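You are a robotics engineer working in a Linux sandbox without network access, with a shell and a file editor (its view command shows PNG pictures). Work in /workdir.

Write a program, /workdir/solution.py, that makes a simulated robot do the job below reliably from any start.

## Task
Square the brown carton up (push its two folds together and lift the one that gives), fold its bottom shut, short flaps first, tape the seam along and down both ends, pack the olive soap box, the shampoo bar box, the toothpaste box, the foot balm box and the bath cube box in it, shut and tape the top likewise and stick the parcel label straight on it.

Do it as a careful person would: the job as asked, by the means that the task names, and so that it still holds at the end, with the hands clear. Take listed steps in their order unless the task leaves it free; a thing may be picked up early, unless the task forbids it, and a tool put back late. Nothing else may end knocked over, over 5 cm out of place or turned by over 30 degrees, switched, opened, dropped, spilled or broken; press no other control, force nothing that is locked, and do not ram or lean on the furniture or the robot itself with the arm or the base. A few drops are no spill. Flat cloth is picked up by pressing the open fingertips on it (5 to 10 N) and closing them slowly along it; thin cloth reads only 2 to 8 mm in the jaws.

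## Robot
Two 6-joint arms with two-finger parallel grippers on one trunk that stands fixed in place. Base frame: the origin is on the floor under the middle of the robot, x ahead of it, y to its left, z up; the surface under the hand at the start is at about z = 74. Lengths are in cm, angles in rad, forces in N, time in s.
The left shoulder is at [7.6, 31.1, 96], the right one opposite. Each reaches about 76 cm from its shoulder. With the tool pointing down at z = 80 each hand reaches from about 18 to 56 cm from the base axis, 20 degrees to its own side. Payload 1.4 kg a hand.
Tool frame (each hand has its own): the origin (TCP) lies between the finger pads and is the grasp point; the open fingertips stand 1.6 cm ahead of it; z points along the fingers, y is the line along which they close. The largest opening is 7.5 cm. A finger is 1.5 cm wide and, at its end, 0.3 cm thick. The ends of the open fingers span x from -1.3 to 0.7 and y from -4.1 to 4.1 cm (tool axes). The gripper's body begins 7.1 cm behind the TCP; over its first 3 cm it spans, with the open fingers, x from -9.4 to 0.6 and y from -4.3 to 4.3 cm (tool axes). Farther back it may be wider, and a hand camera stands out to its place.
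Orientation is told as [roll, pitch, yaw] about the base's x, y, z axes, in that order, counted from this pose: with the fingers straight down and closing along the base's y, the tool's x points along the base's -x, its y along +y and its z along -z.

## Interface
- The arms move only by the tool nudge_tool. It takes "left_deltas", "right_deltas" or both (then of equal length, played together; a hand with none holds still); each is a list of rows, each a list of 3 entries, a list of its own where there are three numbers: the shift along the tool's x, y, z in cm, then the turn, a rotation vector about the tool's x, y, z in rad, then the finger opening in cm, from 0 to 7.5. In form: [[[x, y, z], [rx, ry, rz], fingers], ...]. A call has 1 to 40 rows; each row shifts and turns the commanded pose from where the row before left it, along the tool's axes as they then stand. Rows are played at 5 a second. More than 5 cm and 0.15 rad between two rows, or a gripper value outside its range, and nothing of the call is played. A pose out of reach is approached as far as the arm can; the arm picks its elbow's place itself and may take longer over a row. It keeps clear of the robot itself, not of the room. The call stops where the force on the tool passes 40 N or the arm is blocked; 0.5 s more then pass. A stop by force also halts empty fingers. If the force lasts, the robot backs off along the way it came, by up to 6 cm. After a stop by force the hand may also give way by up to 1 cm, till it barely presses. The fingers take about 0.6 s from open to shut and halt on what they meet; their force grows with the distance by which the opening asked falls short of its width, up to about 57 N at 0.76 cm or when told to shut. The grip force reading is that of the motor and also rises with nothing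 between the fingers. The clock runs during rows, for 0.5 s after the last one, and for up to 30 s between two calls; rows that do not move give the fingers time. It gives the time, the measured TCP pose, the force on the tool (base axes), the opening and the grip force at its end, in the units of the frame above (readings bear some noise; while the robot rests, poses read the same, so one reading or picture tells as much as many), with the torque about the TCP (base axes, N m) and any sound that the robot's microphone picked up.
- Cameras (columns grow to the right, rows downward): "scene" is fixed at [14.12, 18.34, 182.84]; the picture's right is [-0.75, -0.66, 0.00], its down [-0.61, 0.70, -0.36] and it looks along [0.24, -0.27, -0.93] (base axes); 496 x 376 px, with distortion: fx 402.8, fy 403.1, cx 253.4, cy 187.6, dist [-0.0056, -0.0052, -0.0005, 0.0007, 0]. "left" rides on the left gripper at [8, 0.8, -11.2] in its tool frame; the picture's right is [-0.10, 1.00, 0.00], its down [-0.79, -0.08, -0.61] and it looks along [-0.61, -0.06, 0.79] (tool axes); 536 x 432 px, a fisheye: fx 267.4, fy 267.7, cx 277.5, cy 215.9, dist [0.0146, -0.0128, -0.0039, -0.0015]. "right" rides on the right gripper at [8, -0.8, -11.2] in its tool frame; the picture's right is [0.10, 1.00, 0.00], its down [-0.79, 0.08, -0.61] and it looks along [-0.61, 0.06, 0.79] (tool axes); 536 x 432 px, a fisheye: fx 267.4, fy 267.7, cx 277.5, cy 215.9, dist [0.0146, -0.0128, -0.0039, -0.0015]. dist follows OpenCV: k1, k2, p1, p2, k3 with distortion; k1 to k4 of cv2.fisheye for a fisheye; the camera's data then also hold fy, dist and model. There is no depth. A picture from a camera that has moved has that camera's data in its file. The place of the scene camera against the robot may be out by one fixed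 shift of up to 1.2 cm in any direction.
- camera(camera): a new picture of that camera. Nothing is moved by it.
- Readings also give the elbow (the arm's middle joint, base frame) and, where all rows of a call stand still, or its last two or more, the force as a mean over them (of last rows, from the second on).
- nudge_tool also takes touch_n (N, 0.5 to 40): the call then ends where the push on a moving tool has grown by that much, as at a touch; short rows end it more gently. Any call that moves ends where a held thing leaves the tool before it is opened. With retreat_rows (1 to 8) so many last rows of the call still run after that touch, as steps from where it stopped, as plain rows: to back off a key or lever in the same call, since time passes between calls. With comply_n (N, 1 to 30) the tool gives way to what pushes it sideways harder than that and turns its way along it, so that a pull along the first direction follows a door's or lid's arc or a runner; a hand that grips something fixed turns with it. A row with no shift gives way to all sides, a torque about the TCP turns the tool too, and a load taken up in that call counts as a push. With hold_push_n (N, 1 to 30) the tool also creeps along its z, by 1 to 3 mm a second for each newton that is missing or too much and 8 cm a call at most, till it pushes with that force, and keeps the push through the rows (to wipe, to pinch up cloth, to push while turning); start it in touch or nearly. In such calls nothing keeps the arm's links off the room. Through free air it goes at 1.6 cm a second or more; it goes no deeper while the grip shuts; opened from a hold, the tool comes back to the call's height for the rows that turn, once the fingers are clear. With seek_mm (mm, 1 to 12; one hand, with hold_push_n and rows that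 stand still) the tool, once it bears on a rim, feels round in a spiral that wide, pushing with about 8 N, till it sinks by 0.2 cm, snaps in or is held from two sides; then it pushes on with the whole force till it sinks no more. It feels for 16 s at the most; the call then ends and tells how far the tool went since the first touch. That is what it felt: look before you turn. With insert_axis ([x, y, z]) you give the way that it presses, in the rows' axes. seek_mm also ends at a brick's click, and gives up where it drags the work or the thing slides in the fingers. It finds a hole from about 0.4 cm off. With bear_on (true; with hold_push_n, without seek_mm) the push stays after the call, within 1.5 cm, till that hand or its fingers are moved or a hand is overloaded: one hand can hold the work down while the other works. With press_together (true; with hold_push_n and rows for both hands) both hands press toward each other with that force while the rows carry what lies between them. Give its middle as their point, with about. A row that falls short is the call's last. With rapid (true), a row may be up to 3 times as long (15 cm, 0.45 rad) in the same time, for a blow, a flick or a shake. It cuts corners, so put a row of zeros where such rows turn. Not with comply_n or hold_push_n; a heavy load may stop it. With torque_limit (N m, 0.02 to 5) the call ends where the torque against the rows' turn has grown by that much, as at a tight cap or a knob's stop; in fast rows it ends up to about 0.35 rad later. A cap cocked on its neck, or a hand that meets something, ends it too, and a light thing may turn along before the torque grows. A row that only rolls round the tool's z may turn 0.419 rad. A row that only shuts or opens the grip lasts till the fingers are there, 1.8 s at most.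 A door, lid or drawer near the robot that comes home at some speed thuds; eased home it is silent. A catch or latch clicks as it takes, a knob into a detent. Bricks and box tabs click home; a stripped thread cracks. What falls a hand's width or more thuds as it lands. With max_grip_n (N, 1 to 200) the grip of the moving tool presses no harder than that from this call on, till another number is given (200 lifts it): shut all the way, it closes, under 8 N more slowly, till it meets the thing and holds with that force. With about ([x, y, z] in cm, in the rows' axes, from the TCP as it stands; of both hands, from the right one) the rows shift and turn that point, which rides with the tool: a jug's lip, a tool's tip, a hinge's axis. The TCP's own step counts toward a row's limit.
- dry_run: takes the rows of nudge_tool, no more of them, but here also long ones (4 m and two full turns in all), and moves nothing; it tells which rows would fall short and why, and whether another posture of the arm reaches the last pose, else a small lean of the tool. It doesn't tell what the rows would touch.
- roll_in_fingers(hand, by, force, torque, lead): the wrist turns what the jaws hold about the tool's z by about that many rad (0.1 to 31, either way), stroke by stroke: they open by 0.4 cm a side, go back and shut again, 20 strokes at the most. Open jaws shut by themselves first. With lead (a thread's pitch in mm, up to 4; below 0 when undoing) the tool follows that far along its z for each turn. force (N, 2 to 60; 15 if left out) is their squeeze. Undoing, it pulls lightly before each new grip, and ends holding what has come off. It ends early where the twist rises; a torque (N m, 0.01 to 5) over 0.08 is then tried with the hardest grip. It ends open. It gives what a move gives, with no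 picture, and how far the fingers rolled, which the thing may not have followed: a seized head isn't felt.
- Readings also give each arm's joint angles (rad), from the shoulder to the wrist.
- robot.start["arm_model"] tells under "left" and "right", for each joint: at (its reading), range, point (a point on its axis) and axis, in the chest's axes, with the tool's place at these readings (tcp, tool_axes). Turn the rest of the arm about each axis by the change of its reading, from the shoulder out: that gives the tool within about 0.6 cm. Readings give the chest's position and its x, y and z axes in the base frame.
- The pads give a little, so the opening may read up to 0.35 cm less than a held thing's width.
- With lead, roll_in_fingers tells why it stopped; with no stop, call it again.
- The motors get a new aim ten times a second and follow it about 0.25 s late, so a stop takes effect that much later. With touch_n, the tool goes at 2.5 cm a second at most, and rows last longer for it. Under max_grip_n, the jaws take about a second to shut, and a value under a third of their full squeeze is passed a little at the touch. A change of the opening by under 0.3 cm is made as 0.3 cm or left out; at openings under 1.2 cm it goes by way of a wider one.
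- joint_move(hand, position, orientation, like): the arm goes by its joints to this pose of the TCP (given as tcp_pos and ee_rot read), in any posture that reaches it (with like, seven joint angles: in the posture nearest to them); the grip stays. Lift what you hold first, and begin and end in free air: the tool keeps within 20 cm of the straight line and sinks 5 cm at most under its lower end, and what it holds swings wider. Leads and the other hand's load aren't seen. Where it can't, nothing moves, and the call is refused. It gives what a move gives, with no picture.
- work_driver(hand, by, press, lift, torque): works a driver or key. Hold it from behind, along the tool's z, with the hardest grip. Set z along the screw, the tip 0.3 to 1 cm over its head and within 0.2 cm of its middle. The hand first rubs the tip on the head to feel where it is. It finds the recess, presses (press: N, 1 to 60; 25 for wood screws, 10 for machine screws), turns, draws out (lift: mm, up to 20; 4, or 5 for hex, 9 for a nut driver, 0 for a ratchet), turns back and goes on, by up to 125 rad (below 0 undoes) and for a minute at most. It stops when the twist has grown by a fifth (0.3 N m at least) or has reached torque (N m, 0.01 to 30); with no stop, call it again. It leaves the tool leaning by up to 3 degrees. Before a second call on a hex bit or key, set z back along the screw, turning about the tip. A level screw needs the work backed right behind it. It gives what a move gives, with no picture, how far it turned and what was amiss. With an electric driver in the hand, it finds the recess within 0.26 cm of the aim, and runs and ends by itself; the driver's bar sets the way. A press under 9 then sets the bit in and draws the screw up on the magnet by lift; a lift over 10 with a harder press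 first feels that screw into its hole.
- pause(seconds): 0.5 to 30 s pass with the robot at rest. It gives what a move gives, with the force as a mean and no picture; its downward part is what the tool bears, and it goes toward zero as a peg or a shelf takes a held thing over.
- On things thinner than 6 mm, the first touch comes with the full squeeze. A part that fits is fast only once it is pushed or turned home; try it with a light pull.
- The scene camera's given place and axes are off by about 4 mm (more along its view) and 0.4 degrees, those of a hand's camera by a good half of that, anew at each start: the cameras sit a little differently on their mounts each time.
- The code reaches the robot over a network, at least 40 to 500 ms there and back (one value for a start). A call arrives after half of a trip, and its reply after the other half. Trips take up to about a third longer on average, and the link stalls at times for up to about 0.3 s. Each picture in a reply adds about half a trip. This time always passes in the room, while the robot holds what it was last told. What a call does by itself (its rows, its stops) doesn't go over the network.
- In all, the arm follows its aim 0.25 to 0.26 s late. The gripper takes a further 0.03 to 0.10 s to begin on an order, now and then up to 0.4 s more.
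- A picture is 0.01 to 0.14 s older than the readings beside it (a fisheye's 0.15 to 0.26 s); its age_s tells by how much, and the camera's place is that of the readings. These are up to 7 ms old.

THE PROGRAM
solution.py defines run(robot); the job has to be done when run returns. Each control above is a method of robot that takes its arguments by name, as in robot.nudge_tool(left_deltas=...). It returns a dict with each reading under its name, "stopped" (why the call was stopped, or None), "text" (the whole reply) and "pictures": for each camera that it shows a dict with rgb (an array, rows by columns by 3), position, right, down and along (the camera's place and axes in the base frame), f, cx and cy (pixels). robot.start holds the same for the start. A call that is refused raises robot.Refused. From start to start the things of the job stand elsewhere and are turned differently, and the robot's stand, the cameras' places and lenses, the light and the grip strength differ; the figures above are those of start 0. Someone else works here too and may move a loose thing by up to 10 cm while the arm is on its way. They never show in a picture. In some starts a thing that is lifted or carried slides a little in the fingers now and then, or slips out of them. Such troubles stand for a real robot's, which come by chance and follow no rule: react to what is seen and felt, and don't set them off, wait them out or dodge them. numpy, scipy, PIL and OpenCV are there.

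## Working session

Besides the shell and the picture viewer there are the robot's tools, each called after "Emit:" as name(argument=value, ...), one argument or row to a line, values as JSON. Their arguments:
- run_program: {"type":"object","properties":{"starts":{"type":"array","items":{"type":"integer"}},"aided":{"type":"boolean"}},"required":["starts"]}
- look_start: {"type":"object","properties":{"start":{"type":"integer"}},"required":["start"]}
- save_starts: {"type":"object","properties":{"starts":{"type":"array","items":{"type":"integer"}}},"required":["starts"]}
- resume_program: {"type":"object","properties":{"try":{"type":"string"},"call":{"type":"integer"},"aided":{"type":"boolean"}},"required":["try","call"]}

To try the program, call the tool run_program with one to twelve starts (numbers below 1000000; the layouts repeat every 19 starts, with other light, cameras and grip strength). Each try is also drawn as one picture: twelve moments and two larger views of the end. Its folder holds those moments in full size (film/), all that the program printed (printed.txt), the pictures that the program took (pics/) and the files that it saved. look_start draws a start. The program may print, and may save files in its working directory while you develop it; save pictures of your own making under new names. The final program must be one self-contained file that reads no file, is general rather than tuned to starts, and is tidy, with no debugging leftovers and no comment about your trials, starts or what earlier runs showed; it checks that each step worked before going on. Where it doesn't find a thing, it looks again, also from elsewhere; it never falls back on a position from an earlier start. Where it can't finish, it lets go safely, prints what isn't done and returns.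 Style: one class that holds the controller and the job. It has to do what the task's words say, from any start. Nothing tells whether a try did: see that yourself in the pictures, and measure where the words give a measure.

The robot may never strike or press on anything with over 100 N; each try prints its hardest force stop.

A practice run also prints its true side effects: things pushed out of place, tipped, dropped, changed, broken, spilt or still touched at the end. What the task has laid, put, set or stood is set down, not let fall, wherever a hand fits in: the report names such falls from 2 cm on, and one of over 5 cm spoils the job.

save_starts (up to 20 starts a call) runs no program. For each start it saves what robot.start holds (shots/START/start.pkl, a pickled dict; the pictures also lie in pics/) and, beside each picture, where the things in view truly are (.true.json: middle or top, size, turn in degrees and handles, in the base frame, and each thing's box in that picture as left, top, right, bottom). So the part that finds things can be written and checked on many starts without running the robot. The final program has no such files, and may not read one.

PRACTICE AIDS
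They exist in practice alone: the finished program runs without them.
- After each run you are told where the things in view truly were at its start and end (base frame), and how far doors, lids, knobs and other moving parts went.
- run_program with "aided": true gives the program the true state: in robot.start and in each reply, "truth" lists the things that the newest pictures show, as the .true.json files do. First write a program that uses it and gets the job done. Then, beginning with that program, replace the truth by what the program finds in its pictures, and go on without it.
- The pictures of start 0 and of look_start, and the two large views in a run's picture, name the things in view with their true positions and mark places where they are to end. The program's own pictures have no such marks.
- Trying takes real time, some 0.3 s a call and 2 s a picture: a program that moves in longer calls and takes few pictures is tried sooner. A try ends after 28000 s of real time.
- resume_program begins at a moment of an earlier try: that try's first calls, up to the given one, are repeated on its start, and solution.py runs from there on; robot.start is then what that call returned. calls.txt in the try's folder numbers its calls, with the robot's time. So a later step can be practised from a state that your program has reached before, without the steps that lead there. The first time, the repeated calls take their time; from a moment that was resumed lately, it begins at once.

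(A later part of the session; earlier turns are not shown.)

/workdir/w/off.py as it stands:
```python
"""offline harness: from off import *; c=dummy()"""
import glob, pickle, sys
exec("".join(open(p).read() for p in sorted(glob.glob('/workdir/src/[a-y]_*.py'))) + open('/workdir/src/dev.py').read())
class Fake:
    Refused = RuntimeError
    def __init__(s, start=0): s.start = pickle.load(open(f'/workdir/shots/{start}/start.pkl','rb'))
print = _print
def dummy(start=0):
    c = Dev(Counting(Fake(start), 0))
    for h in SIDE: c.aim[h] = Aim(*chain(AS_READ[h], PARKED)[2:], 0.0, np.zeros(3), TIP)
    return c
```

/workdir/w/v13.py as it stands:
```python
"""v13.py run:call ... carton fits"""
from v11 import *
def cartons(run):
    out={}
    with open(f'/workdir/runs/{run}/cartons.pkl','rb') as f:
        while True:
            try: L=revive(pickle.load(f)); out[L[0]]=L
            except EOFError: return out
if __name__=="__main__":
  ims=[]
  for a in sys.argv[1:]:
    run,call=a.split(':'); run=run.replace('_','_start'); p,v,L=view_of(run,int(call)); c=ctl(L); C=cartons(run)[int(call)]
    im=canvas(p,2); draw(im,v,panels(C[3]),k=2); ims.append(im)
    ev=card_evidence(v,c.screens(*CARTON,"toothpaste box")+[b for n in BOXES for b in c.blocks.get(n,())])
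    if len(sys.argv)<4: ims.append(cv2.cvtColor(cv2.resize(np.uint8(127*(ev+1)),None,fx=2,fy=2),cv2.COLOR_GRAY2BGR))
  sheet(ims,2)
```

```bash
cd /workdir && cat src/h_clear.py src/i_gun.py src/j_label.py src/z_run.py
```

```text
    # ---------------------------------------------------------------- making room

    def room(self, points, ignore=()):
        """The least distance of these points from the things."""
        return min(block_distance(block, points).min() for name, blocks in self.blocks.items()
                   if name not in (*ignore, "robot") for block in blocks)

    def table_margin(self, points):
        return min(cv2.pointPolygonTest(self.table, (float(x), float(y)), True) for x, y in points)

    def push_round(self, name):
        """Turns a box that lies crosswise at the end of the arms' reach till it points at a shoulder: one of its ends
        is pushed away, or drawn nearer with the fingers hooked over it."""
        box, pose = self.blocks[name][0], self.poses[name]

        def away(hand):
            return unit((box.centre - SHOULDERS[hand]) * [1, 1, 0])

        def swing(hand, quarter, angle):
            """The box's pivot, the spot to push, the way to push it, and the turn that comes of it."""
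            end = turned(UP, 90 * quarter) @ box.R[:, 0]
            turn = angle * np.sign(np.cross(end, away(hand))[2])
            way, length = np.sign(turn) * np.cross(UP, end), box.half[quarter % 2]
            return box.centre - 0.8 * length * end, 1.5 * length * end - box.half[1 - quarter % 2] * way, way, turn

        def cost(hand, *option):
            pivot, _, _, turn = swing(hand, *option)
            self.set_pose(name, [*(pivot + turned(UP, turn) @ (box.centre - pivot))[:2], pose[2] + turn])
            cramped = max(-self.room(outline(self.blocks[name]), (name,)), 0)
            grips = self.box_grips(name, hand, loosely=True) if cramped < 1.7 else []
            self.set_pose(name, pose)
            return 0.5 * (hand == "right") + (option[1] < 0) + abs(turn) / 100 + 2 * cramped - grips[0][0] if grips else np.inf

        def plan(hand, option, *posture):
            pivot, spot, way, turn = swing(hand, *option)
            R = tilted(*posture, away(hand))
            steps = (((0, 3.5, 4), (0, 2.2, 0.2), (0, 0.1, 0.2), (0.5, 0.1, 0.2), (1, 0.1, 0.2), (1, 2, 0.5), (1, 3, 4))
                     if option[1] > 0 else ((0, 0, 4), (0, 1.4, 2), (0, 1.4, 0.2), (0.5, 1.6, 0), (1, 1.6, 0), (1, 2, 2), (1, 2, 4)))
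            return [fingertip(pivot + turned(UP, share * turn) @ (spot - off * way) + z * UP, R, 0.0) for share, off, z in steps]

        pushing = choices(graded((90, 180, 270)), graded(range(40, 71, 10), 50, 60), graded((-15, 0, 15), 0, 50))
        hooking = choices(graded((180,)), graded(range(35, 56, 5), 35, 30), graded((0,)))
        found = []
        for hand in SIDE:
            swings = itertools.product((0, 1, 2, 3) if box.half[0] < 3 else (0, 2), (-50, -35, 20, 35, 50, 65))
            options = [(price + more, (option, *posture)) for option in swings if (price := cost(hand, *option)) < np.inf
                       for more, posture in (pushing if option[1] > 0 else hooking)]
            found += [(score, hand, aims) for score, _, aims in self.ranked(hand, plan, sorted(options), (name,), enough=1.0)]
        if not found:
            raise NoWay(f"there is no way to reach the {name}")
        _, hand, aims = max(found, key=lambda f: f[0])
        self.park(OTHER[hand])
        self.travel(**{hand: aims[0]})
        self.move(**{hand: aims[1:]}, step=1.2)
        self.locate(name)

    def topple(self, name):
        """Pushes over a box that has come to stand on edge."""
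        nearer = min(SIDE, key=lambda hand: np.linalg.norm(self.blocks[name][0].centre - SHOULDERS[hand]))
        if self.look_at(nearer, self.blocks[name][0].centre, 26):
            self.confirm(name, nearer)
        box = self.blocks[name][0]
        if self.sizes[name] == BOXES[name]:
            return

        def cost(side):
            fallen = box._replace(centre=box.centre + side * (box.half[2] + 2.5) * box.R[:, 1], half=box.half[[0, 2, 2]])
            points = outline([fallen], 3.0)
            return max(2 - self.room(points, (name,)), 0) + max(3 - self.table_margin(points[:, :2]), 0)

        def plan(_, side, *posture):
            way = side * box.R[:, 1]
            spot = box.centre + (box.half[2] - 0.9) * UP - box.half[1] * way
            return [fingertip(spot + ahead * way + z * UP, tilted(*posture, way), 0.0)
                    for ahead, z in ((-2.5, 4), (-2.5, 0), (5.5, 0), (3.5, 4))]

        options = choices([(cost(side), side) for side in (1, -1)], graded(range(0, 360, 45)),
                          graded(range(0, 61, 15), 30, 40), graded(range(-50, 51, 25), 0, 80))
        hand, option = self.choose(SIDE, plan, options, "lay the " + name + " flat", ignore=(name,))
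        aims = plan(hand, *option)
        self.park(OTHER[hand])
        self.travel(**{hand: aims[0]})
        self.move(**{hand: aims[1:]}, step=1.2)
        self.locate(name)

    def fetch(self, name):
        """Brings a box to the left of the site, if need be by way of the right hand."""
        for _ in range(4):
            with contextlib.suppress(NoWay):
                return self.put_aside("left", name)
            self.park("left")
            if np.linalg.norm(self.poses[name][:2] - SHOULDERS["left"][:2]) > 52:
                with contextlib.suppress(NoWay):
                    self.put_aside("right", name)
                    self.park("right")
                    continue
            elif self.box_grips(name, "left"):
                break
            self.push_round(name)
        self.put_aside("left", name)

    def site_edge(self):
        """How far to the left the room for the work on the carton goes."""
        return max(17.0, self.flat_place(("gun", *BOXES))[1] + 25) if self.carton.shear < 10 else 17.0

    def clear_site(self, wait=False):
        """Moves the boxes that are in the carton's way, and those that are far off."""
        def far(name):
            return np.linalg.norm(self.poses[name][:2] - SHOULDERS["left"][:2])

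        edge = self.site_edge()
        for name in sorted(set(BOXES) - set(self.packed), key=far):
            if self.sizes[name] != BOXES[name]:
                self.topple(name)
            if corners(self.blocks[name])[:, 1].min() < edge or far(name) > 58:
                try:
                    self.fetch(name)
                except NoWay:
                    if not wait:
                        raise

    @staticmethod
    def flat_sweep(pose):
        """The room that the flat carton and the hands at its folds take up."""
        return moved([level_block(0, 0, 78, (39, 26, 8)), level_block(0, 3, 78, (54, 12, 8))], *pose)

    def flat_cost(self, pose, ignore=()):
        """How ill a pose suits the flat carton for being squared up."""
        place, yaw = self.site("flat")
        off = (pose - [*place, yaw + 2.5 * (pose[0] - place[0])]) / [4.0, 6.0, 5.0]
        return off @ off + max(2.0 - self.room(outline(self.flat_sweep(pose)), (*CARTON, *ignore)), 0) ** 2

    def flat_place(self, ignore=()):
        place, yaw = self.site("flat")
        return min((np.array([*place + [x, y], yaw + 2.5 * x]) for x in (-3.5, -2, 0, 2) for y in range(-4, 11, 2)),
                   key=lambda pose: self.flat_cost(pose, ignore))

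    def place_flat(self):
        """Brings the flat carton to where both hands reach its folds."""
        best = self.flat_place(BOXES)
        for _ in range(3):
            self.locate("flat")
            if self.flat_cost(self.poses["flat"], BOXES) < self.flat_cost(best, BOXES) + 1.2:
                return
            self.slide_flat(best[:2], best[2])
        self.locate("flat")

    def slide_flat(self, place, yaw):
        """Presses on the flat carton with both hands and slides it to a place, round what is in the way."""
        start = self.carton
        shift, swing = np.array([*(place - start.centre[:2]), 0.0]), wrapped(yaw - bearing(start.R[:, 0]))

        def slid(x, y, turn):
            return start._replace(centre=start.centre + shift * [x, y, 0], R=turned(UP, turn * swing) @ start.R)

        def way(via):
            return [slid(*shares) for shares in (*np.linspace(0, via, 4)[1:], *np.linspace(via, 1, 4)[1:])]

        def worth(via):
            rooms = [min(self.room(outline(panels(tube)), CARTON), 3.0) for tube in way(via)]
            return sum(rooms) - np.abs(np.array(via) - 0.5).sum()

        stages = way(max(itertools.product((0.5, 0.0, 1.0), repeat=3), key=worth))

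        def plan(hand, along, *posture):
            def pressing(tube, z, push):
                spot = np.array([*(tube.centre - SIDE[hand] * along * tube.R[:, 0])[:2], TABLE + 3 * CARD + z])
                R = tube.R @ start.R.T @ tilted(*posture, heading(-40 * SIDE[hand]))
                return fingertip(spot, R, 2.0, -push * UP)

            aims = [pressing(tube, 0, 7) for tube in (start, *stages)]
            pulls = [b._replace(push=b.push + 2.2 * unit(b.p + b.R @ TIP - a.p - a.R @ TIP + 1e-6))
                     for a, b in itertools.pairwise(aims)]
            return [pressing(start, 4, 0), aims[0], *pulls, aims[-1], pressing(stages[-1], 0, 0), pressing(stages[-1], 4, 0)]

        options = choices(graded((8, 12, 16), 12, 30), graded((0, 180)), graded(range(0, 51, 10), 0, 60), graded((0,)))
        chosen = self.choose_pair(plan, options, "slide the flat carton", CARTON, need=0.0, enough=0.0)
        aims = {hand: plan(hand, *chosen[hand]) for hand in SIDE}
        self.approach(**{hand: aims[hand][0] for hand in SIDE})
        self.move(**{hand: aims[hand][1] for hand in SIDE}, step=1.5)
        self.dbg("pressed", *SIDE)  #dbg
        self.move(**{hand: aims[hand][2:-3] for hand in SIDE}, step=1.5, rest=2)
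        self.dbg("slid", *SIDE)  #dbg
        self.move(**{hand: aims[hand][-3:] for hand in SIDE}, step=1.5)
        self.set_pose("flat", [*place, yaw])

    # ---------------------------------------------------------------- the tape gun

    @staticmethod
    def gun_aim(centre, R, lean=18, side=1, gap=0.0):
        """The tool at the gun's handle, leaning toward its nose; for taping, with the camera on that side (1)."""
        hold = leaning(AHEAD, lean, side * AHEAD)
        return Aim(centre + R @ GUN_GRIP, R @ hold, gap, None, hold.T @ (GUN_ROLLER - GUN_GRIP))

    def at_gun(self, pose, grip, *heights, gap=0.0, roll=0):
        """The aims at and over the gun as it lies there, with the tool rolled so far round its handle."""
        aims = [self.gun_aim(np.array([*pose[:2], 76.9 + z]), turned(UP, pose[2]), *grip, gap) for z in heights]
        return [aim._replace(R=turned(heading(pose[2]), roll) @ aim.R) for aim in aims]

    def take_gun(self, grip=(18, 1), lift=8, roll=0):
        self.travel(right=self.at_gun(self.poses["gun"], grip, 8, gap=6.0, roll=roll), rest=2)
        self.confirm("gun", "right")
        if self.gun_home is None:
            self.gun_home = self.poses["gun"]
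        self.move(right=self.at_gun(self.poses["gun"], grip, 4, 0, gap=6.0, roll=roll), step=2.0)
        self.come_down("right")
        self.fingers("right", 3.2, rest=1, max_grip_n=200)
        self.fingers("right", 0.0)
        self.dbg("gun", "right")  #dbg
        if not 1.8 < self.opening("right") < 2.6 + abs(roll) / 30:
            raise Trouble("the tape gun's handle is not in the fingers")
        hold = self.gun_aim(np.zeros(3), np.eye(3), *grip)
        balls = np.column_stack([(GUN_BALLS[:, :3] - hold.p) @ hold.R, GUN_BALLS[:, 3]])
        self.held["right"] = Load(balls, (np.array([1.0, 0.0, -0.3]) - hold.p) @ hold.R, 4.5)
        self.carrying["right"] = "gun", grip
        del self.blocks["gun"]
        self.move(right=self.at_gun(self.poses["gun"], grip, lift, roll=roll), step=2.0)

    def lay_gun(self, pose, lift=7):
        over, near, down = self.at_gun(pose, self.carrying["right"][1], lift, 1.5, 0)
        self.travel(right=over)
        self.move(right=near, step=2.0)
        self.move(right=down._replace(push=-5.5 * UP), step=0.5)
        self.held["right"] = self.carrying["right"] = None
        self.move(right=down)
        self.fingers("right", 6.0)
        self.set_pose("gun", pose)
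        self.move(right=self.shifted("right", 8 * UP))
        self.dbg_thing("gun", pose)  #dbg

    def shift_gun(self, goal):
        """Lays the gun there by whichever grip serves both places, or turned only halfway where none does."""
        start = self.poses["gun"]
        halfway = np.array([*goal[:2], goal[2] + wrapped(start[2] - goal[2]) / 2])

        def plan(_, pose, hold):
            lean, side, roll = hold
            return [*self.at_gun(start, (lean, side), 8, 0, gap=6.0, roll=roll),
                    *self.at_gun(pose, (lean, side), 8 + abs(roll) / 8, 0, gap=6.0)]

        holds = choices(graded(range(-40, 51, 10), 20, 40), graded((-1, 1)), graded((-35, -20, 0, 20, 35), 0, 12))
        below = [*self.blocks["gun"], level_block(*start[:2], TABLE, (80, 80, 0))]
        holds = [(cost, hold) for cost, hold in holds if body_gap(plan("right", goal, hold)[1], below) > 0]
        poses = [(0, goal)] + [(3, halfway)] * bool(self.room(outline(moved(bulk_of("gun"), *halfway)), ("gun",)) > 0.5)
        pose, (*grip, roll) = self.choose(["right"], plan, choices(poses, holds), "move the tape gun",
                                          ignore=("gun", "table", *CARTON))[1]
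        self.take_gun(grip, 4 + abs(roll) / 8, roll)
        self.lay_gun(pose, 4 + abs(roll) / 8)

    def ready_gun(self):
        """Sees to it that the gun lies out of the way, and such that the hand can take it for taping."""
        def fits(pose, slack):
            points, aims = outline(moved(bulk_of("gun"), *pose)[::2], 4.0), self.at_gun(pose, (18, 1), 8, 0, gap=6.0)
            return (self.rate("right", aims, ("gun", "table", *CARTON))[0] > 0.02 + 0.06 * slack
                    and min(block_distance(site, points).min() for site in sites) > 2 * slack
                    and self.room(points, ("gun",)) > 3 * slack - 1
                    and (not slack or self.table_margin([pose[:2]]) > min(margin, 6)))

        home = self.poses["gun"] if self.gun_home is None else self.gun_home
        sites = [level_block(*self.site("flat")[0], TABLE, (36, 52, 20))]
        if self.carton.shear < 10:
            sites += self.flat_sweep(self.flat_place(("gun", *BOXES)))
        margin = self.table_margin([home[:2]])
        changes = choices(graded(range(-12, 13, 3), 0, 10), graded(range(-21, 10, 3), 0, 10), graded(range(0, 71, 5), 0, 40))
        for _ in range(2):
            if fits(self.poses["gun"], 0):
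                return
            pose = next((home + change for slack in (1, 0.4) for _, change in changes if fits(home + change, slack)), None)
            if pose is None:
                raise Trouble("there is no room for the tape gun")
            self.shift_gun(pose)

    def return_gun(self):
        """Lays the gun back where it was."""
        for _ in range(4):
            self.locate("gun")
            off = self.poses["gun"] - self.gun_home
            if np.hypot(*off[:2]) < 2.0 and abs(wrapped(off[2])) < 12:
                return
            self.shift_gun(self.gun_home)
        raise Trouble("the tape gun does not come to lie where it was")

    # ---------------------------------------------------------------- the label

    @staticmethod
    def pinch(spot, way, posture, gap=0.0):
        """The aim that has the fingertips over and under a level sheet, whose far end lies that way."""
        skew, pitch, side = posture
        z = turned(UP, skew) @ way
        return fingertip(spot, turned(np.cross(UP, way), pitch) @ frame(z, side * np.cross(UP, z)), gap)

    def peeling(self, posture):
        """The aims that take the label by its free end and draw it off the feeder."""
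        middle, way = np.array([*self.poses["feeder"][:2], 81.5]), heading(self.poses["feeder"][2])
        return [self.pinch(middle - (4 + back) * way + z * UP, way, posture, gap) for back, z, gap in
                ((7, 1.5, 2.5), (3.5, 0, 2.5), (0, 0, 2.5), (3, 1, 0.0), (8, 7, 0.0), (9, 13, 0.0))]

    def label_place(self, side):
        """The label's middle, on a long flap of the shut carton."""
        return self.seam()[0] + 3.5 * side * self.carton.R[:, 1]

    def laying(self, posture, side, end):
        """The aims that set the label's far end on the carton, lower it and draw the fingers off it."""
        way = end * self.seam()[1]
        far = self.label_place(side) + LABEL[0] / 2 * way
        steps = [(45, 0, 4, 0.0), *((angle, 0, 0, 0.0) for angle in (45, 35, 25, 15, 8)),
                 (8, 0, 0.7, 1.5), (8, 5, 0.7, 1.5), (8, 5, 5, 1.5)]
        return [self.pinch(far - (9.5 * heading(angle)[0] + back) * way + (9.5 * heading(angle)[1] + z) * UP, way, posture, gap)
                for angle, back, z, gap in steps]

    def take_label(self):
        """Takes the label off the feeder, in a way in which it can be laid on the carton."""
        self.locate("feeder")
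        if any(self.look_at("right", np.array([*self.poses["feeder"][:2], 81.5]), far) for far in (26, 34)):
            self.confirm("feeder", "right")
        del self.blocks["feeder"][1:]
        postures = choices(graded(range(-60, 61, 10), 0, 40), graded((20, 27, 34), 27, 20), graded((-1, 1)))
        postures = [(-score, option) for score, option, _ in
                    self.ranked("right", lambda _, *o: self.peeling(o), postures, need=-0.1, enough=1.0, count=len(postures))]
        options = choices(postures, graded((1, -1), 1, 2), graded((-1, 1)))
        posture = self.choose(["right"], lambda _, *o: self.laying(*o), options, "lay the label", ignore=CARTON)[1][0]
        self.travel(right=self.peeling(posture)[0], rest=2)
        self.confirm("feeder", "right", turn=0.2)
        aims, way = self.peeling(posture), heading(self.poses["feeder"][2])
        self.move(right=aims[1], step=1.2)
        for back in (0.0, 0.8, 1.5):
            self.move(right=aims[2]._replace(p=aims[2].p - back * way), step=1.2, rest=2)
            self.fingers("right", 0.0, rest=5, max_grip_n=30)
            self.dbg_label("pinched")  #dbg
            if self.opening("right") < 0.25:
                break
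            self.fingers("right", aims[2].gap)
        else:
            raise Trouble("the label's free end is not in the fingers")
        self.move(right=aims[3:], step=1.2)
        self.dbg_label("peeled")  #dbg
        droop = self.aim["right"].R.T @ (way - 0.8 * UP)
        self.held["right"] = Load(np.array([(*(TIP + far * droop), 3.0) for far in (3, 6)]), TIP, 0.0)
        self.carrying["right"] = "label", posture

    def lay_label(self):
        """Lays the label in the fingers on the carton."""
        posture, options = self.carrying["right"][1], choices(graded((1, -1), 1, 2), graded((-1, 1)))
        with self.unloaded("right"):
            place = self.choose(["right"], lambda _, *o: self.laying(posture, *o), options, "lay the label", ignore=CARTON)[1]
        aims = self.laying(posture, *place)
        self.approach(right=aims[0], ignore=CARTON[:1])
        self.held["right"] = self.carrying["right"] = None
        self.dbg_label("over")  #dbg
        self.move(right=aims[1:6], step=1.0, rest=1)
        self.dbg_label("laid")  #dbg
        self.move(right=aims[6], rest=3)
        self.move(right=aims[7:], step=1.0)
        self.dbg_label("left")  #dbg

    def label_shows(self):
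        """Whether the label is seen to lie on the carton."""
        self.park()
        return self.find("label", self.look("scene"), self.carton.centre[:2], 9)

    def press_label(self):
        """Presses the label on, from its middle out."""
        top, d, _ = self.seam()
        middle = np.array([*self.poses["label"][:2], top[2]])

        def plan(_, spin, lean):
            R = tilted(spin, lean, 0, d)
            return [fingertip(middle + along * d + z * UP, R, 4.0, -push * UP) for along in (0, 4.3, -4.3)
                    for z, push in ((2, 0), (0, 0), (0, 12), (0, 0), (2, 0))]

        options = choices(graded((0, 180)), graded(range(-30, 31, 10), 0, 40))
        hand, option = self.choose(SIDE, plan, options, "press the label on", ignore=(*CARTON, "label"))
        aims = plan(hand, *option)
        self.approach(**{hand: aims[0]}, ignore=CARTON[:1])
        self.move(**{hand: aims[1:]}, step=1.2)
        self.dbg_label("pressed")  #dbg


def run(robot):
    CartonPacker(robot).run()
```

```bash
cd /workdir && cat w/ed.py w/r2.py && sed -n 1,243p src/dev.py
```

```text
def sub(p, old, new, count=1):
    p='/workdir/src/'+p; s=open(p).read(); assert old in s, (p, old[:70]); open(p,'w').write(s.replace(old,new,count))
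def cut(p, a, b, new=""):
    p='/workdir/src/'+p; s=open(p).read(); i=s.index(a); j=s.index(b,i) if b else len(s); open(p,'w').write(s[:i]+new+s[j:])
import re,glob,sys
for f in sorted(glob.glob(sys.argv[1]+'/log.txt')):
    rows=[]; off=0
    for l in open(f):
        m=re.match(r'\s+R(\d+) \(([^)]*)\) -> \(([^)]*)\) f \(([^)]*)\)(.*)',l)
        if m:
            a=[float(x) for x in m[2].split()]; p=[float(x) for x in m[3].split()]; F=[float(x) for x in m[4].split()]
            rows.append((int(m[1]),a,p,F))
        elif 'roller (' in l:
            g=re.findall(r'\(([^)]*)\)',l); mid=sorted(float(x) for x in g[1].split()); s=[float(x) for x in g[2].split()]
            off=s[0]+s[1]-mid[len(mid)//2] if len(mid)>1 else 0; info=f"n{len(mid)} seam {s[0]:+.1f}"
        elif 'tape (' in l and rows:
            print(f[-11:-8],f"{off:+.1f}",info,' '.join(('|' if r[1][2]==-1 or (r[1][2]==50 and r[1][1]<0.5 and len(r[1])==3) else '')+f"{10*(r[2][1]-off):.0f}" for r in rows[2:] if r[1][2] not in (30,40))[:150])
            rows=[]

# ---------------------------------------------------------------- development only
import base64, pickle, traceback, zlib


def F(v, n=1):
    return "(" + " ".join(f"{x:.{n}f}" for x in np.ravel(v)) + ")"


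plain = lambda o: (type(o).__name__, [plain(x) for x in o]) if hasattr(o, "_fields") else ("dict", {k: plain(v) for k, v in o.items()}) if isinstance(o, dict) else (type(o).__name__, [plain(x) for x in o]) if isinstance(o, (list, tuple)) else ("raw", o)
_print = print
def print(*a):
    with open("log.txt", "a") as f:
        _print(*a, file=f)


class Counting:
    def __init__(self, robot, n):
        self.robot, self.n, self.start, self.Refused = robot, n, robot.start, robot.Refused
        self.truth = robot.start.get("truth")

    def __getattr__(self, name):
        def call(**k):
            r = getattr(self.robot, name)(**k)
            self.n += 1
            new = r.get("truth")
            old = {t["name"]: t for t in self.truth or [] if "centre" in t}
            for t in new or []:
                if t["name"] in old and "carton " not in t["name"] and np.linalg.norm(np.subtract(t["centre"], old[t["name"]]["centre"])) > 1.5:
                    near = min(np.linalg.norm(np.subtract(r[h + "_tcp_pos"], t["centre"])) for h in SIDE) if "left_tcp_pos" in r else 99
                    grip = min(r.get(h + "_finger_gap", 7.5) if np.linalg.norm(np.subtract(r.get(h + "_tcp_pos", 0), t["centre"])) < 9 else 7.5 for h in SIDE)
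                    if "carton" not in t["name"] and grip > 5.9 or near > 25:
                        print(f"   ** MOVED[{self.n}] {t['name']} {old[t['name']]['centre']} {old[t['name']]['yaw']} -> {t['centre']} {t['yaw']} hand {near:.0f}")
            self.truth = new
            return r
        return call


class Dev(CartonPacker):
    T = None
    fake = None

    def play(self, rows, options):
        qs = {h: inverse_kinematics(AS_READ[h], *(np.array([pose[k] for _, pose in rows[h]]) for k in (0, 1)))[0] if h in rows
              else inverse_kinematics(AS_READ[h], *self.sent[h])[0] for h in SIDE}
        qa = {h: self.solved(h, [a for a, _ in rows[h]])[0] if h in rows else self.joints(h) for h in SIDE}
        apart = [self.arms_apart("left", q["left"], q["right"]).min() + 1.5 for q in (qs, qa)]
        if min(apart) < 1.5:
            print("   !! arms apart (cmd, aim)", F(apart))
        for h in rows:
            cen, rad = arm_balls(self.arms[h], qa[h], self.tool_balls(h, rows[h][0][0].gap))
            near = [(round(min((block_distance(b, cen) - rad).min() for b in bl), 1), nm) for nm, bl in self.blocks.items() if bl and nm in ("leaflet", "feeder", "robot") or bl and nm == "gun" and not any("gun" in f.name for f in traceback.extract_stack()) or bl and nm in BOXES and nm not in self.packed and h == "right"]
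            if min(near)[0] < 0.5 and "pinch" not in str(options):
                self.warn(f"{h} {min(near)[0]} {min(near)[1]} in " + "<".join(f.name for f in traceback.extract_stack()[-3:-6:-1]))
        stopped = super().play(rows, options)
        if stopped:
            print(f"   ## STOP[{self.robot.n}]", self.last["stopped"], "in", "<".join(f.name for f in traceback.extract_stack()[-3:-6:-1]))
        return stopped

    def warn(self, text):
        print("   !! near", text)

    def say(self, hand, label="", at=TIP):
        p, R = self.pose(hand)
        a = self.aim[hand]
        print(f"[{self.robot.n}] {label} {hand[0]} at={F(p + R @ at)} e={F(p + R @ at - a.p - a.R @ at)} f={F(self.felt(hand, at))} g={self.opening(hand)} {self.last['stopped'] or ''}")

    def truth(self, label="", cam=None, quiet=False):
        if cam:
            self.robot.camera(camera=cam)
        if self.robot.truth is None:
            return {}
        T = {t["name"].replace("brown carton ", ""): t for t in self.robot.truth}
        self.T = dict(self.T or {}, **T)
        W = {"".join(w[0] for w in k.split()): t["now"] for k, t in T.items() if "now" in t}
        wall = W.get("lw", W.get("rw", 180 - W.get("bw", 180)))
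        s = f"wall={wall:.0f} " + " ".join(f"{k}={a:.0f}" for k, a in sorted(W.items()) if k[-1] == "f" and abs(a) > 0.6)
        c, i = T.get("brown carton"), T.get("inside")
        if not quiet:
            print(f"  T{self.robot.n}", label, s, (c["centre"], c["yaw"], c["tilt"]) if c else "", ("in", i["top"], i["yaw"]) if i and not c else "")
        return T

    def dbg(self, label, *hands):
        self.truth(label)
        if hands:
            print("      ", *[f"{h[0]}: e={F(self.point(h, self.aim[h].at) - self.aim[h].p - self.aim[h].R @ self.aim[h].at)} f={F(self.felt(h, self.aim[h].at))} g={self.opening(h)}" for h in hands], self.last["stopped"] or "")

    def dbg_tips(self, what, fold, u):
        self.truth(what)
        print("      ", *[f"{h[0]}: {F([(self.point(h) - fold[h]) @ u, self.point(h)[2] - TABLE], 2)} f={F([self.felt(h) @ u, self.felt(h)[2]])}" for h in SIDE])

    def dbg_roller(self, step):
        top, d, n = self.seam()
        at = self.aim["right"].at; p = self.point("right", at) - top; f = self.felt("right", at)
        c = (self.truth(quiet=True).get("brown carton") or {})
        print(f"  R{self.robot.n}", F(step), "->", F([p @ d, p @ n, p[2]]), "f", F([f @ d, f @ n, f[2]]), c.get("centre", ""), c.get("yaw", ""), self.last["stopped"] or "", *re.findall("heard.*", self.last["text"]))

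    def dbg_pictures(self):
        self.robot.camera(camera="left")
        T = self.truth("", "scene", True)
        g = T.get("blue tape gun") or {}
        if "handles" in g:
            top, d, n = self.seam()
            v = unit(np.array(g["centre"]) - g["handles"][0]); R = frame(-n - (-n @ v) * v, v) @ turned(UP, -9.9)
            p = np.array(g["centre"]) + R @ GUN_ROLLER - top
            print("       TRUE roller", F([p @ d, p @ n, p[2]]), g["tilt"], g["yaw"])

    def true_carton(self, E):
        T = self.truth("see", None, True)
        if not T:
            return None
        f = T.get("brown carton")
        if f is None:
            f = dict(T["inside"]) if "inside" in T else None
        ref = self.T["brown carton"] if f is None else f
        R = turned(UP, wrapped(ref["yaw"] - bearing(E.R[:, 0]), 180)) @ E.R
        W = {k: t["now"] for k, t in T.items() if "now" in t}
        shear = W.get("left wall", W.get("right wall", 180 - W.get("back wall", 180 - E.shear)))
        if E.shut: shear = 90.0
        tube = E._replace(R=R, shear=shear)
        for name, ks in (("brown carton", (1, 3)), ("back wall", (1, 3)), ("left wall", (0, 2)), ("right wall", (0, 2))):
            if name in T:
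                P = panels(tube)
                off = min((np.array(T[name]["centre"]) - P[k].centre for k in ks), key=np.linalg.norm)
                tube = tube._replace(centre=tube.centre + off)
                break
        flaps = list(E.flaps)
        for name, t in T.items():
            if name.endswith("flap") and (np.array(t["pivot"]) - tube.centre) @ tube.R[:, 2] > 0:
                flaps[int(np.argmin([np.linalg.norm(side_of(tube, k)[0] - t["pivot"]) for k in range(4)]))] = t["now"]
        return on_table(tube._replace(flaps=tuple(flaps)))

    def look(self, camera):
        view = super().look(camera)
        with open("looks.pkl", "ab") as f:
            pickle.dump(plain((self.robot.n, camera, view._replace(tint=None, light=None), {h: self.read_joints(h) for h in SIDE}, self.arms, None, self.robot.truth, self.blocks, self.poses, self.held)), f)
        return view

    def true_of(self, name):
        T = {t["name"].replace("brown carton ", ""): t for t in self.robot.truth or []}
        t = T.get({"gun": "blue tape gun", "feeder": "parcel label", "label": "parcel label", "flat": "brown carton"}.get(name, name))
        if t:
            return np.array([*(np.array(t["centre"]) + 8 * heading(t["yaw"]) * (name == "flat"))[:2], t["yaw"] + 90 * (name in ("feeder", "label"))])

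    def off(self, name, pose):
        t = self.true_of(name)
        if t is None:
            return "at " + F(pose)
        e = np.array(pose) - t
        return "err " + F([*e[:2], wrapped(e[2], 90 if name in ("shampoo bar box", "foot balm box") else 180 if name in (*BOXES, "label") else 360)])

    def dbg_found(self, name, view, score, support, pose):
        print(f"   find[{self.robot.n}{'h' if view.lens[3] else 's'}] {name[:7]} {self.__dict__.pop('score', 0):.2f}/{support:.2f}/{score} {F(pose, 0)} {self.off(name, pose)}")

    def dbg_thing(self, name, pose):
        print(f"   laid[{self.robot.n}] {name[:7]} {F(pose, 0)} {self.off(name, pose)}")

    def flap_angles(self):
        T = self.truth(quiet=True)
        c = T.get("brown carton", {})
        return " ".join(f"{''.join(w[0] for w in k.split())}={t['now']:.0f}" for k, t in T.items() if k.endswith("flap") and abs(t["now"]) > 0.6 and ("top" in k) == bool(self.carton.shut)) + f" {c.get('centre', '')}"

    def dbg_carton(self, view, E, t, support, agree, scores):
        true = None
        try:
            true = self.true_carton(t)
            err = f"err {F((t.centre - true.centre)[:2])} yaw {wrapped(bearing(t.R[:, 0]) - bearing(true.R[:, 0]), 180):.1f} sh {t.shear - true.shear:.1f} {self.flap_angles()}"
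        except Exception as e:
            err = repr(e)
        print(f"   SEE[{self.robot.n}] {F(t.centre)} yaw {bearing(t.R[:, 0]):.0f} sh {t.shear:.0f} fl {F(t.flaps, 0)} agree {agree:.2f} sup {support:.2f} {F(scores, 2)} | {err} | exp {F((E.centre - t.centre)[:2])} {wrapped(bearing(E.R[:, 0]) - bearing(t.R[:, 0]), 180):.0f} {E.shear - t.shear:.0f}")
        with open("cartons.pkl", "ab") as f:
            pickle.dump(plain((self.robot.n, view._replace(tint=None, light=None), E, t, true, self.blocks)), f)

    def dbg_label(self, what):
        top, d, n = self.seam()
        self.robot.camera(camera="scene" if what in ("over", "pressed", "left") else "right")
        t = [t for t in self.robot.truth or [] if t["name"] == "parcel label"]
        print("     L", self.robot.n, what, [(F([(x["centre"] - top) @ v for v in (d, n, UP)]), round(wrapped(x["yaw"] + 90 - bearing(d), 180)), x["tilt"], x["foot_top_z"]) for x in t], self.opening("right"), F(self.felt("right")), self.last["stopped"] or "", *re.findall("heard.*", self.last["text"]))

    def dbg_trouble(self, e):
        print("!! TROUBLE", self.stage, self.robot.n, e, "|", self.last["stopped"], "|", " < ".join(f.name for f in traceback.extract_tb(e.__traceback__)[::-1][:4]))
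        _print("trouble", self.stage, self.robot.n, e)

    def dbg_packed(self):
        self.truth("packed", "left"); self.true_boxes()

    def nearest(self, hand, aim, names=("walls", "short flaps", "long flaps")):
        tool = self.tool_balls(hand, aim.gap)
        cen, rad = arm_balls(self.arms[hand], self.solved(hand, [aim])[0][0], tool)
        d, nm, k, i = min(((block_distance(b, cen) - rad).min(), nm, k, (block_distance(b, cen) - rad).argmin()) for nm in names for k, b in enumerate(self.blocks[nm]))
        return f"{d:.1f} {nm[0]}{k} {F(tool[i - 13][:3], 0) if i >= 13 else i}"

    def true_boxes(self):
        top, d, n = self.seam()
        for t in self.robot.truth or []:
            p = np.array(t.get("centre", [999, 0, 0])) - top
            if t["name"] in BOXES and np.linalg.norm(p[:2]) < 14:
                print("       ", t["name"][:8], F([p @ d, p @ n, t["centre"][2] - TABLE]), "yaw", round(wrapped(t["yaw"] - bearing(d), 180)), "tilt", t["tilt"], t["foot_top_z"])

    def mark(self, name):
        state = {k: v for k, v in self.__dict__.items() if k not in ("robot", "last")}
        with open(f"state_{name}.pkl", "wb") as f:
            pickle.dump((self.robot.n, name, plain(state), {k: v for k, v in self.last.items() if k not in ("pictures", "truth")}), f)
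        print(f"== {name} call {self.robot.n} t={self.last['time_s']:.0f}")


def revive(x):
    kind, v = x
    if kind == "raw":
        return v
    if kind == "dict":
        return {k: revive(w) for k, w in v.items()}
    items = [revive(w) for w in v]
    return items if kind == "list" else tuple(items) if kind == "tuple" else globals()[kind](*items)


def make(robot, cls):
    if STATE:
        n, name, state, last = pickle.loads(zlib.decompress(base64.b64decode(STATE)))
        c = cls.__new__(cls)
        c.robot, c.last = Counting(robot, n), last
        c.__dict__.update(sizes=dict(BOXES), parked=dict.fromkeys(SIDE, PARKED), creased=False, roller_offset=0.0)
        c.__dict__.update(revive(state))
        return c, name
    return cls(Counting(robot, 0)), None


NAMES = "survey room open fold1 tape1 turn p1 p2 p3 p4 p5 fold2 tape2 gun label".split()


def stages(robot, last="label"):
    c, stage = make(robot, Dev)
    import time
    for name, (_, step) in list(zip(NAMES, c.steps()))[NAMES.index(stage) + 1 if stage else 0:NAMES.index(last) + 1]:
        c.stage = name
        try:
            if not c.attempt(step):
                _print("gave up", name); return c
        except Exception:
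            print(traceback.format_exc()); _print("crash", name, c.robot.n); return c
        c.mark(name); print("   cpu", round(time.process_time()))
    _print("done")
    return c
```

View /workdir/w/m.png

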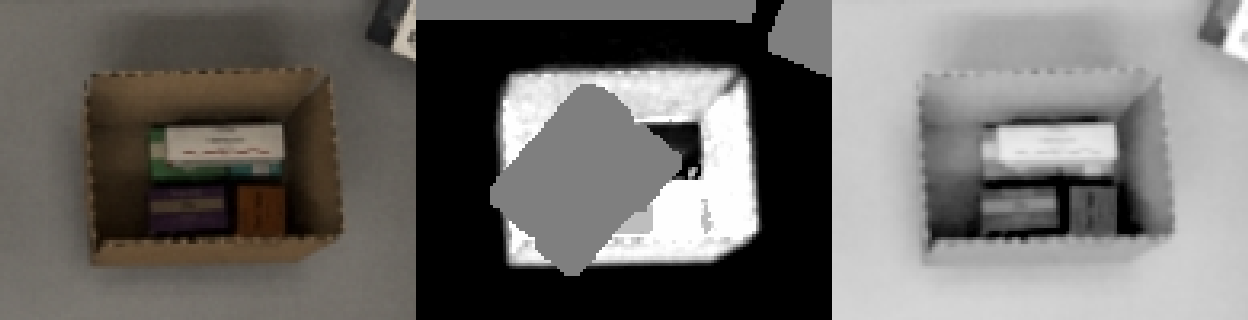

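```bash
cd /workdir && cat w/v20.py && cat w/v11.py | head -60 && w/py r2.py '/workdir/runs/087_start*' 
```

```text
"""replay see_carton with tumbled hypotheses, each as the expected one: v20.py run:call,call"""
from v13 import *
import off
off.print=lambda *a: None
for a in sys.argv[1:]:
    run,calls=a.split(':'); run=run.replace('_','_start'); Ls=looks(run); Cs=cartons(run)
    for call in map(int,calls.split(',')):
        p,v,L=view_of(run,call,Ls); c=ctl(L); E=Cs[call][2]; c.look=lambda cam:v; c.park=lambda *a:None
        if E.flaps[0]>30: E=E._replace(R=E.R*[1,-1,-1],shear=90.,shut=True,flaps=(0,0,0,0))
        res=[]
        for k,e in enumerate([E,*tumbled(E)]):
            c.carton=e; c.table=np.float32([[[40,0]]]); out=[]
            c.dbg_carton=lambda view,E,t,s,ag,sc: out.append(f"{F(t.centre[:2],0)} z{F(t.R[:,2],0)} {max(sc):.2f}/{len(sc)}")
            try: c.see_carton(*tumbled(e))
            except Trouble as x: out.append("FAIL")
            res+=out
        print(run[-3:],call,*res,sep=" | ",flush=True)
"""v11.py name run:call ... draws the thing as believed after that look"""
from vis import *
def looks(run):
    out={}
    with open(f'/workdir/runs/{run}/looks.pkl','rb') as f:
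        while True:
            try: L=revive(pickle.load(f)); out[L[0]]=L
            except EOFError: return out
def view_of(run,call,L=None):
    L=(L or looks(run))[call]; p=pic(pic_of(run,call)); v=developed(p,L[2].balls)
    return p,L[2]._replace(tint=v.tint,light=v.light),L
def ctl(L):
    c=dummy(); c.blocks=dict(L[7]); c.poses=dict(L[8]); c.robot.truth=L[6]; c.robot.n=L[0]; return c
if __name__=="__main__":
  ims=[]
  for a in sys.argv[2:]:
    run,call=a.split(':'); run=run.replace('_','_start'); p,v,L=view_of(run,int(call)); c=ctl(L)
    name=sys.argv[1]; ok=c.find(name,v,c.poses.get(name,(48,-48))[:2],14)
    im=canvas(p)
    t=c.poses.get(name,c.true_of(name))
    if t is not None:
        cols,bl=zip(*((co,b) for co,bs in looks_of(name) for b in bs)); draw(im,v,moved(bl,*t),cols,screens=c.screens(name))
    ims.append(im)
  sheet(ims,3)
302 +0.4 n3 seam +0.2 3 3 4 4 4 6 4 4 7 7 8 9 4 5 5 7 |6 7 8 |7 8 8 11 13 9 9 10 11 12 11 12 11 11 -3 |6 6 5
302 +0.0 n1 seam +0.1 2 -1 -0 -0 1 2 -3 -3 -1 -0 0 1 |-2 -1 -1 1 3 4 4 4 3 -1 |1 2 -0
302 +0.2 n4 seam -0.2 -1 0 2 3 2 3 1 3 4 4 5 4 |3 4 3 5 8 8 8 9 6 3 |3 1 -3
304 +0.0 n1 seam -0.0 0 0 -0 -1 -1 2 -2 -3 -1 0 -0 0 |-2 -2 -1 -0 1 2 2 4 3 -1 |2 -2 -2
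304 +0.0 n1 seam -0.3 1 -0 2 2 2 2 -5 -5 -2 -1 -2 -2 |-4 -3 -2 -1 1 1 2 4 4 3 -5 |1 -4 -2
306 +0.4 n4 seam +0.3 2 1 0 1 1 3 -2 -1 0 2 2 2 |0 0 -1 1 2 4 4 5 6 -3 |2 -5 -6
306 +0.1 n3 seam -0.0 1 1 4 3 3 3 -3 -4 -2 0 0 -1 |-1 -2 -1 -2 1 3 4 5 5 -4 |-1 -3 -1
307 +0.6 n3 seam +0.1 2 3 0 0 -1 2 -2 0 1 1 1 0 |0 1 1 3 5 6 6 7 4 -5 |3 4 -3
308 +0.4 n3 seam +0.1 1 2 1 0 -1 1 -1 -1 -1 -1 -1 0 |-3 -2 -2 -1 0 3 5 6 6 |3 1 -1
308 +0.8 n3 seam -0.2 -1 0 4 3 3 3 6 5 6 6 5 5 |3 2 4 6 6 7 8 10 7 8 |2 -3 -3
309 +0.0 n4 seam -0.2 3 2 -0 -0 -0 4 6 5 7 8 8 9 |8 8 8 8 10 10 9 9 7 7 2 |3 -2 -4
310 -0.8 n4 seam -0.1 0 0 -1 -1 -2 2 -2 -1 0 0 1 1 |-2 -2 -2 0 0 2 3 3 2 4 0 |2 -3 -1
310 +0.5 n3 seam -0.3 -1 1 4 2 1 2 -4 -4 -2 0 0 0 |-1 -1 -2 0 1 2 4 4 2 -1 |0 -1 -1
311 +0.5 n3 seam -0.1 2 3 5 5 5 5 3 1 2 3 3 3 |2 3 3 3 5 6 5 6 6 5 |5 0 0
313 -0.1 n3 seam -0.2 0 2 2 2 3 4 0 0 1 2 3 4 |4 3 3 4 5 5 6 7 6 0 |2 1 0
313 -0.9 n2 seam -0.4 2 4 7 6 7 5 -0 2 3 4 4 3 |2 1 3 3 6 7 9 10 8 2 |-0 -3 -0
318 -0.5 n3 seam +0.1 1 1 -1 -1 0 2 -1 0 1 1 2 2 |0 -1 1 2 5 5 4 4 2 2 |2 -5 -8
318 +0.0 n1 seam -0.1 -0 0 -0 -0 -0 1 -0 1 3 3 3 3 |2 2 2 2 3 4 5 4 2 -2 |4 7 3
318 +0.0 n1 seam +0.1 2 3 1 1 2 3 -0 -0 2 2 2 2 |1 -0 -1 -0 2 3 4 4 4 -5 |3 4 2
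318 +0.0 n1 seam +0.2 -0 2 1 2 2 2 -0 -0 1 3 2 2 |1 -1 -0 2 4 4 4 5 4 -7 |4 1 2
```

```bash
cd /workdir && cat w/dry2.py w/mc.py w/par.sh
```

```text
"""planning check with a perfect robot and no pictures: dry2.py layouts 'stage,stage' [-v]"""
from vis import *
from s12 import truth
import time
V='-v' in sys.argv
import off; _print=off._print
if not V: off.print=lambda *a: None
class Perfect:
    Refused=RuntimeError
    def __init__(s,N): s.start=pickle.load(open(f'/workdir/shots/{N}/start.pkl','rb')); s.t=0
    def reply(s):
        c=s.c; d=dict(c.last,stopped=None,text="heard: rip snap",truth=None,time_s=s.t)
        for h in SIDE:
            p,R=chain(AS_READ[h],c.joints(h))[2:]; d[h+"_tcp_pos"]=p; d[h+"_ee_rot"]=Rotation.from_matrix(R@TOOL_DOWN.T).as_euler("xyz"); d[h+"_finger_gap"]=c.aim[h].gap or (c.w if h==c.wh and c.w else 0.2)
        return d
    def nudge_tool(s,**k): s.t+=0.8+0.2*len(k.get("left_deltas") or k.get("right_deltas")); return s.reply()
    def pause(s,seconds): s.t+=seconds; return s.reply()
class Dry(Dev):
    w,wh=0,None
    def look(s,cam): return s.view
    def refine(s,name,*a,**k): return s.find(name)
    def find(s,name,*a,**k):
        if name not in s.blocks and name!="flat": s.set_pose(name,s.poses[name])
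        return True
    def see_carton(s,*a,**k): s.park(); return s.view
    def approach(s,**k): s.travel(**k)
    def contents(s): s.park(); s.k=getattr(s,'k',0)+1; return np.full((30,40,3),s.k)
    def label_shows(s): s.park(); return 'label' in s.poses
    def lay_label(s): super().lay_label(); s.set_pose('label',[*(s.seam()[0]+3.5*s.carton.R[:,1])[:2],bearing(s.carton.R[:,0])])
    def take_label(s): s.w=0; super().take_label()
    def let_go(s,*a): s.w=0; super().let_go(*a)
    def taped(s): s.dbg_inspect(); return True
    def aim_roller(s): pass
    def dbg_trouble(s,e): raise e
    def dbg_pictures(s): pass
    def pack_all(s):
        for n in PLACES: s.pack_box(n)
    def dbg_label(s,w): pass
    def dbg_packed(s): pass
    def dbg_inspect(s): s.acts.append("see"+"".join(h[0] for h in SIDE if any(s.look_at(h, s.seam()[0] + 12 * SIDE[h]*s.seam()[1] - 4 * UP, far, face=SIDE[h]*s.seam()[1]) for far in (24,20,28)) and not s.park(h)))
    def warn(s,t):
        k=t.split(" ",2)[2]
        if k not in s.__dict__.setdefault("warned",[]) and not ("box" in k and "put_aside" in k) and not ("feeder" in k and "fetch_label" in k): s.warned.append(k); s.acts.append("["+t[0]+t[t.index(" "):].split("<")[0]+"]")
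    def pick(s,hand,name,grip): s.wh=hand; s.w=s.box_grip(s.blocks[name][0],*grip)[1]; s.acts.append(hand[0]+":"+name[:4]); super().pick(hand,name,grip)
    def take_gun(s,*a): s.wh,s.w="right",2.2; super().take_gun(*a)
    def lay_gun(s,pose,*a): s.acts.append("gun"+F(s.poses["gun"],0)+F(pose,0)); super().lay_gun(pose,*a); s.w=0
    def slide_flat(s,place,yaw): s.acts.append("flat"+F(place,0)); super().slide_flat(place,yaw)
    def push_round(s,name):
        b=s.blocks[name][0]; p0=s.poses[name]; super().push_round(name); h=[h for h in SIDE if h in s.moved][0]
        P=[a.p+a.R@TIP for a in s.moved[h]]; turn=2*wrapped(bearing(P[3]-P[2])-bearing(P[2]-P[1]))
        c=P[3]+turned(UP,turn)@(b.centre-P[1]); s.set_pose(name,[*c[:2],p0[2]+turn]); s.acts.append(f"push{h[0]}{name[:4]}{turn:.0f}")
    def move(s,**k):
        if k.get("step")==1.2: s.moved=k
        return super().move(**k)
    def roll(s,*steps,**k):
        a,z=super().roll(*steps,**k)
        return (a,z-3) if len(steps)==1 and len(steps[0])==5 and steps[0][4]==7 and a>12.5 else (a,z)
LEAF={0:(78,-10,-2),1:(64.7,-5.7,-4),2:(76,6.4,0),3:(67.7,.6,-1),4:(75,-1,2),5:(75.6,-3.7,1),6:(73.8,0,-1),7:(65.3,2.4,-2),8:(64.6,-3.5,-1),9:(69.7,1,1),10:(80,-7.7,0),11:(66.7,9,5),12:(65,0,-6),13:(73.6,1,-4),14:(63,-5,2),15:(54.5,-39,-45),16:(79.7,10,1.5),17:(76,-3,0),18:(61,-13,-1)}
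GUNS={0:(50,-56,-4),1:(36,-44,22),2:(47,-39,10),3:(36,-48.5,22),4:(49,-54,16),5:(48,-47,16),9:(47,-49,12),11:(43,-39,17),12:(36,-44,12),15:(3.9,-55.5,-54),17:(47.6,-48.2,0)}
def world(N):
    r=Perfect(N); c=Dry(Counting(r,0)); r.c=c; c.acts=[]; T=truth(N); c.robot.truth=list(T.values())
    p=r.start['pictures']['scene']; c.view=v=developed(p,balls_at({}))
    for name in ("feeder","gun","flat",*BOXES):
        t=c.true_of(name)
        if name=="gun" and N in GUNS: t=GUNS[N]
        if name=="flat" and t is None: t={11:(36,0,-90),16:(51,0,-79)}[N]
        if t is None: t={"gun":(LEAF[N][0]-28,-47,10),"feeder":(28,-57,-50) if N==15 else (60,-38,0)}.get(name,(36,40,0)); _print("   (no truth for",name,")")
        c.set_pose(name,t)
    c.robot.truth=None
    c.set_pose("leaflet",LEAF[N]); c.calibrate=lambda h,names:None; c.survey()
    c.table=np.float32([(np.array([*LEAF[N][:2],0])+turned(UP,LEAF[N][2])@[x,y,0])[:2] for x,y in ((-50,-75),(25,-75),(25,60),(-50,60))])[:,None]
    return c
ALL="make_room();open_carton();fold_shut();tape_shut();turn_over();pack_all();fold_shut();tape_shut();return_gun();stick_label()"
if __name__=="__main__":
  for N in eval(sys.argv[1]):
    t0=time.time(); c=world(N)
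    try:
        for st in (ALL if sys.argv[2]=="all" else sys.argv[2]).split(";"): eval("c."+st)
        res="ok"
    except Trouble as e: res="TROUBLE "+st+" "+str(e)+" | "+" < ".join(f.name for f in traceback.extract_tb(e.__traceback__)[::-1][:4])
    _print(N,res,*c.acts,f"t={c.last['time_s']:.0f} calls={c.robot.n} cpu={time.time()-t0:.0f}",flush=True)
"""mc.py 'range(a,b)' [stages] : dry runs with jitter of arms, things and carton (seed%19 = layout)"""
from dry2 import *
from off import _print
class Jit(Dry):
    def see_carton(s,*a,**k):
        if s.jit:
            t=s.carton; g=s.rng
            s.note(on_table(t._replace(centre=t.centre+[*g.normal(0,0.9,2),0],R=turned(UP,g.normal(0,2.5))@t.R)))
        s.jit=False
        return super().see_carton()
    def lead_by_flaps(s,*a,**k):
        if k.get("alone"): s.acts.append("ALONE")
        super().lead_by_flaps(*a,**k); s.jit=True
    def stand_up(s,*a): super().stand_up(*a); s.jit=True
    def tip_over(s): super().tip_over(); s.jit=True
    def shut_long_flaps(s): super().shut_long_flaps(); s.jit=True
    def shut_short_flaps(s,**k): super().shut_short_flaps(**k); s.jit=True
    def tape(s): super().tape(); s.jit=True
    def shove(s,name):
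        """the outside move"""
        for _ in range(50):
            by=s.rng.uniform(4,10)*heading(s.rng.uniform(0,360))
            if name=="carton":
                if s.carton.shear<10: name="flat"
                else:
                    t=s.carton._replace(centre=s.carton.centre+by); pts=outline(panels(t))
                    if s.room(pts,CARTON)>1 and pts[:,0].min()>21: s.note(t); s.acts.append("SHOVE carton"+F(by[:2],0)); return
                    continue
            p=s.poses[name]+[*by[:2],s.rng.uniform(-15,15)]
            pts=outline(moved(bulk_of(name),*p))
            if s.room(pts,(name,*CARTON) if name=="flat" else (name,))>1 and pts[:,0].min()>20 and np.hypot(p[0]-6,abs(p[1])-30)<68:
                s.set_pose(name,p); s.acts.append("SHOVE "+name[:4]+F(p,0)); return
def jworld(seed):
    N=seed%19; c=world(N); c.__class__=Jit; c.rng=g=np.random.default_rng(seed); c.jit=False
    for hand,side in SIDE.items():
        v=np.clip(g.normal(size=12),-2,2)
        offsets=np.radians([0,0.4,0.6,0,0,0]+v[:6]*[0.8,0.6,0.6,3.5,1.7,1.7])
        astray=chain(AS_READ[hand],WORKING+offsets)[2]-chain(AS_READ[hand],WORKING)[2]
        q=c.joints(hand); c.arms[hand]=Arm(side,SHOULDERS[hand]-astray+v[6:9]*[0.9,1.0,0.3],offsets,0*v[9:])
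        c.aim[hand]=Aim(*chain(c.arms[hand],q)[2:],c.aim[hand].gap,np.zeros(3),TIP)
    if '-m' in sys.argv:
        def local(M,p): L=LEAF[M]; return np.array([*(turned(UP,-L[2])@[p[0]-L[0],p[1]-L[1],0])[:2],p[2]-L[2]])
        def there(p): L=LEAF[N]; return np.array([*(turned(UP,L[2])@[p[0],p[1],0]+[L[0],L[1],0])[:2],p[2]+L[2]])
        for n in BOXES: del c.blocks[n]
        for n in ("gun","flat","feeder",*BOXES):
            for _ in range(300):
                if n in BOXES:
                    M=int(g.integers(19)); t=truth(M).get(g.choice(list(BOXES)))
                    if not t: continue
                    p=there(local(M,[*t['centre'][:2],0])+[*g.normal(0,2,2),g.uniform(0,180)])
                else: p=c.poses[n]+[*g.normal(0,1.2,2),g.normal(0,4)]
                pts=outline(moved(bulk_of(n),*p))
                if c.room(pts,(n,*CARTON) if n=="flat" else (n,))>(3 if n in BOXES else 0) and (n not in BOXES or pts[:,0].min()>17 and np.hypot(p[0]-6,abs(p[1])-30)<69): c.set_pose(n,p); break
            else: c.set_pose(n,c.poses[n])
    return c
if __name__=="__main__":
  for seed in eval(sys.argv[1]):
    if seed%19==15 and '-15' not in sys.argv: continue
    t0=time.time(); c=jworld(seed); sts=ALL.split(";"); when=c.rng.integers(2*len(sts)) if '-s' in sys.argv else -1; res="ok"
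    for k,st in enumerate(sts):
        if k==when: c.shove(c.rng.choice(["carton","carton","gun"]+[b for b in BOXES if b not in c.packed][:2]))
        try: eval("c."+st)
        except Trouble as e: res="TROUBLE "+st+" "+str(e)+" | "+" < ".join(f.name for f in traceback.extract_tb(e.__traceback__)[::-1][:4]); break
        except Exception: res="CRASH "+traceback.format_exc()[-400:]; break
    _print(seed,seed%19,res,*[a for a in c.acts if a[0] in "SAp" or a[0]=="[" and "robot in" not in a and "box" not in a or a.startswith("see") and a!="seelr"],f"t={c.last['time_s']:.0f} cpu={time.time()-t0:.0f}",flush=True)
#!/bin/bash
# par.sh 'stages' : dry run on all layouts
cd /workdir/w; export OMP_NUM_THREADS=1 OPENBLAS_NUM_THREADS=1
timeout 570 python3 dry2.py "${2:-list(range(19))}[::2]" "$1" > /tmp/a.txt 2>&1 &
timeout 570 python3 dry2.py "${2:-list(range(19))}[1::2]" "$1" > /tmp/b.txt 2>&1; wait
cat /tmp/a.txt /tmp/b.txt | cut -c1-260 | tail -50
```

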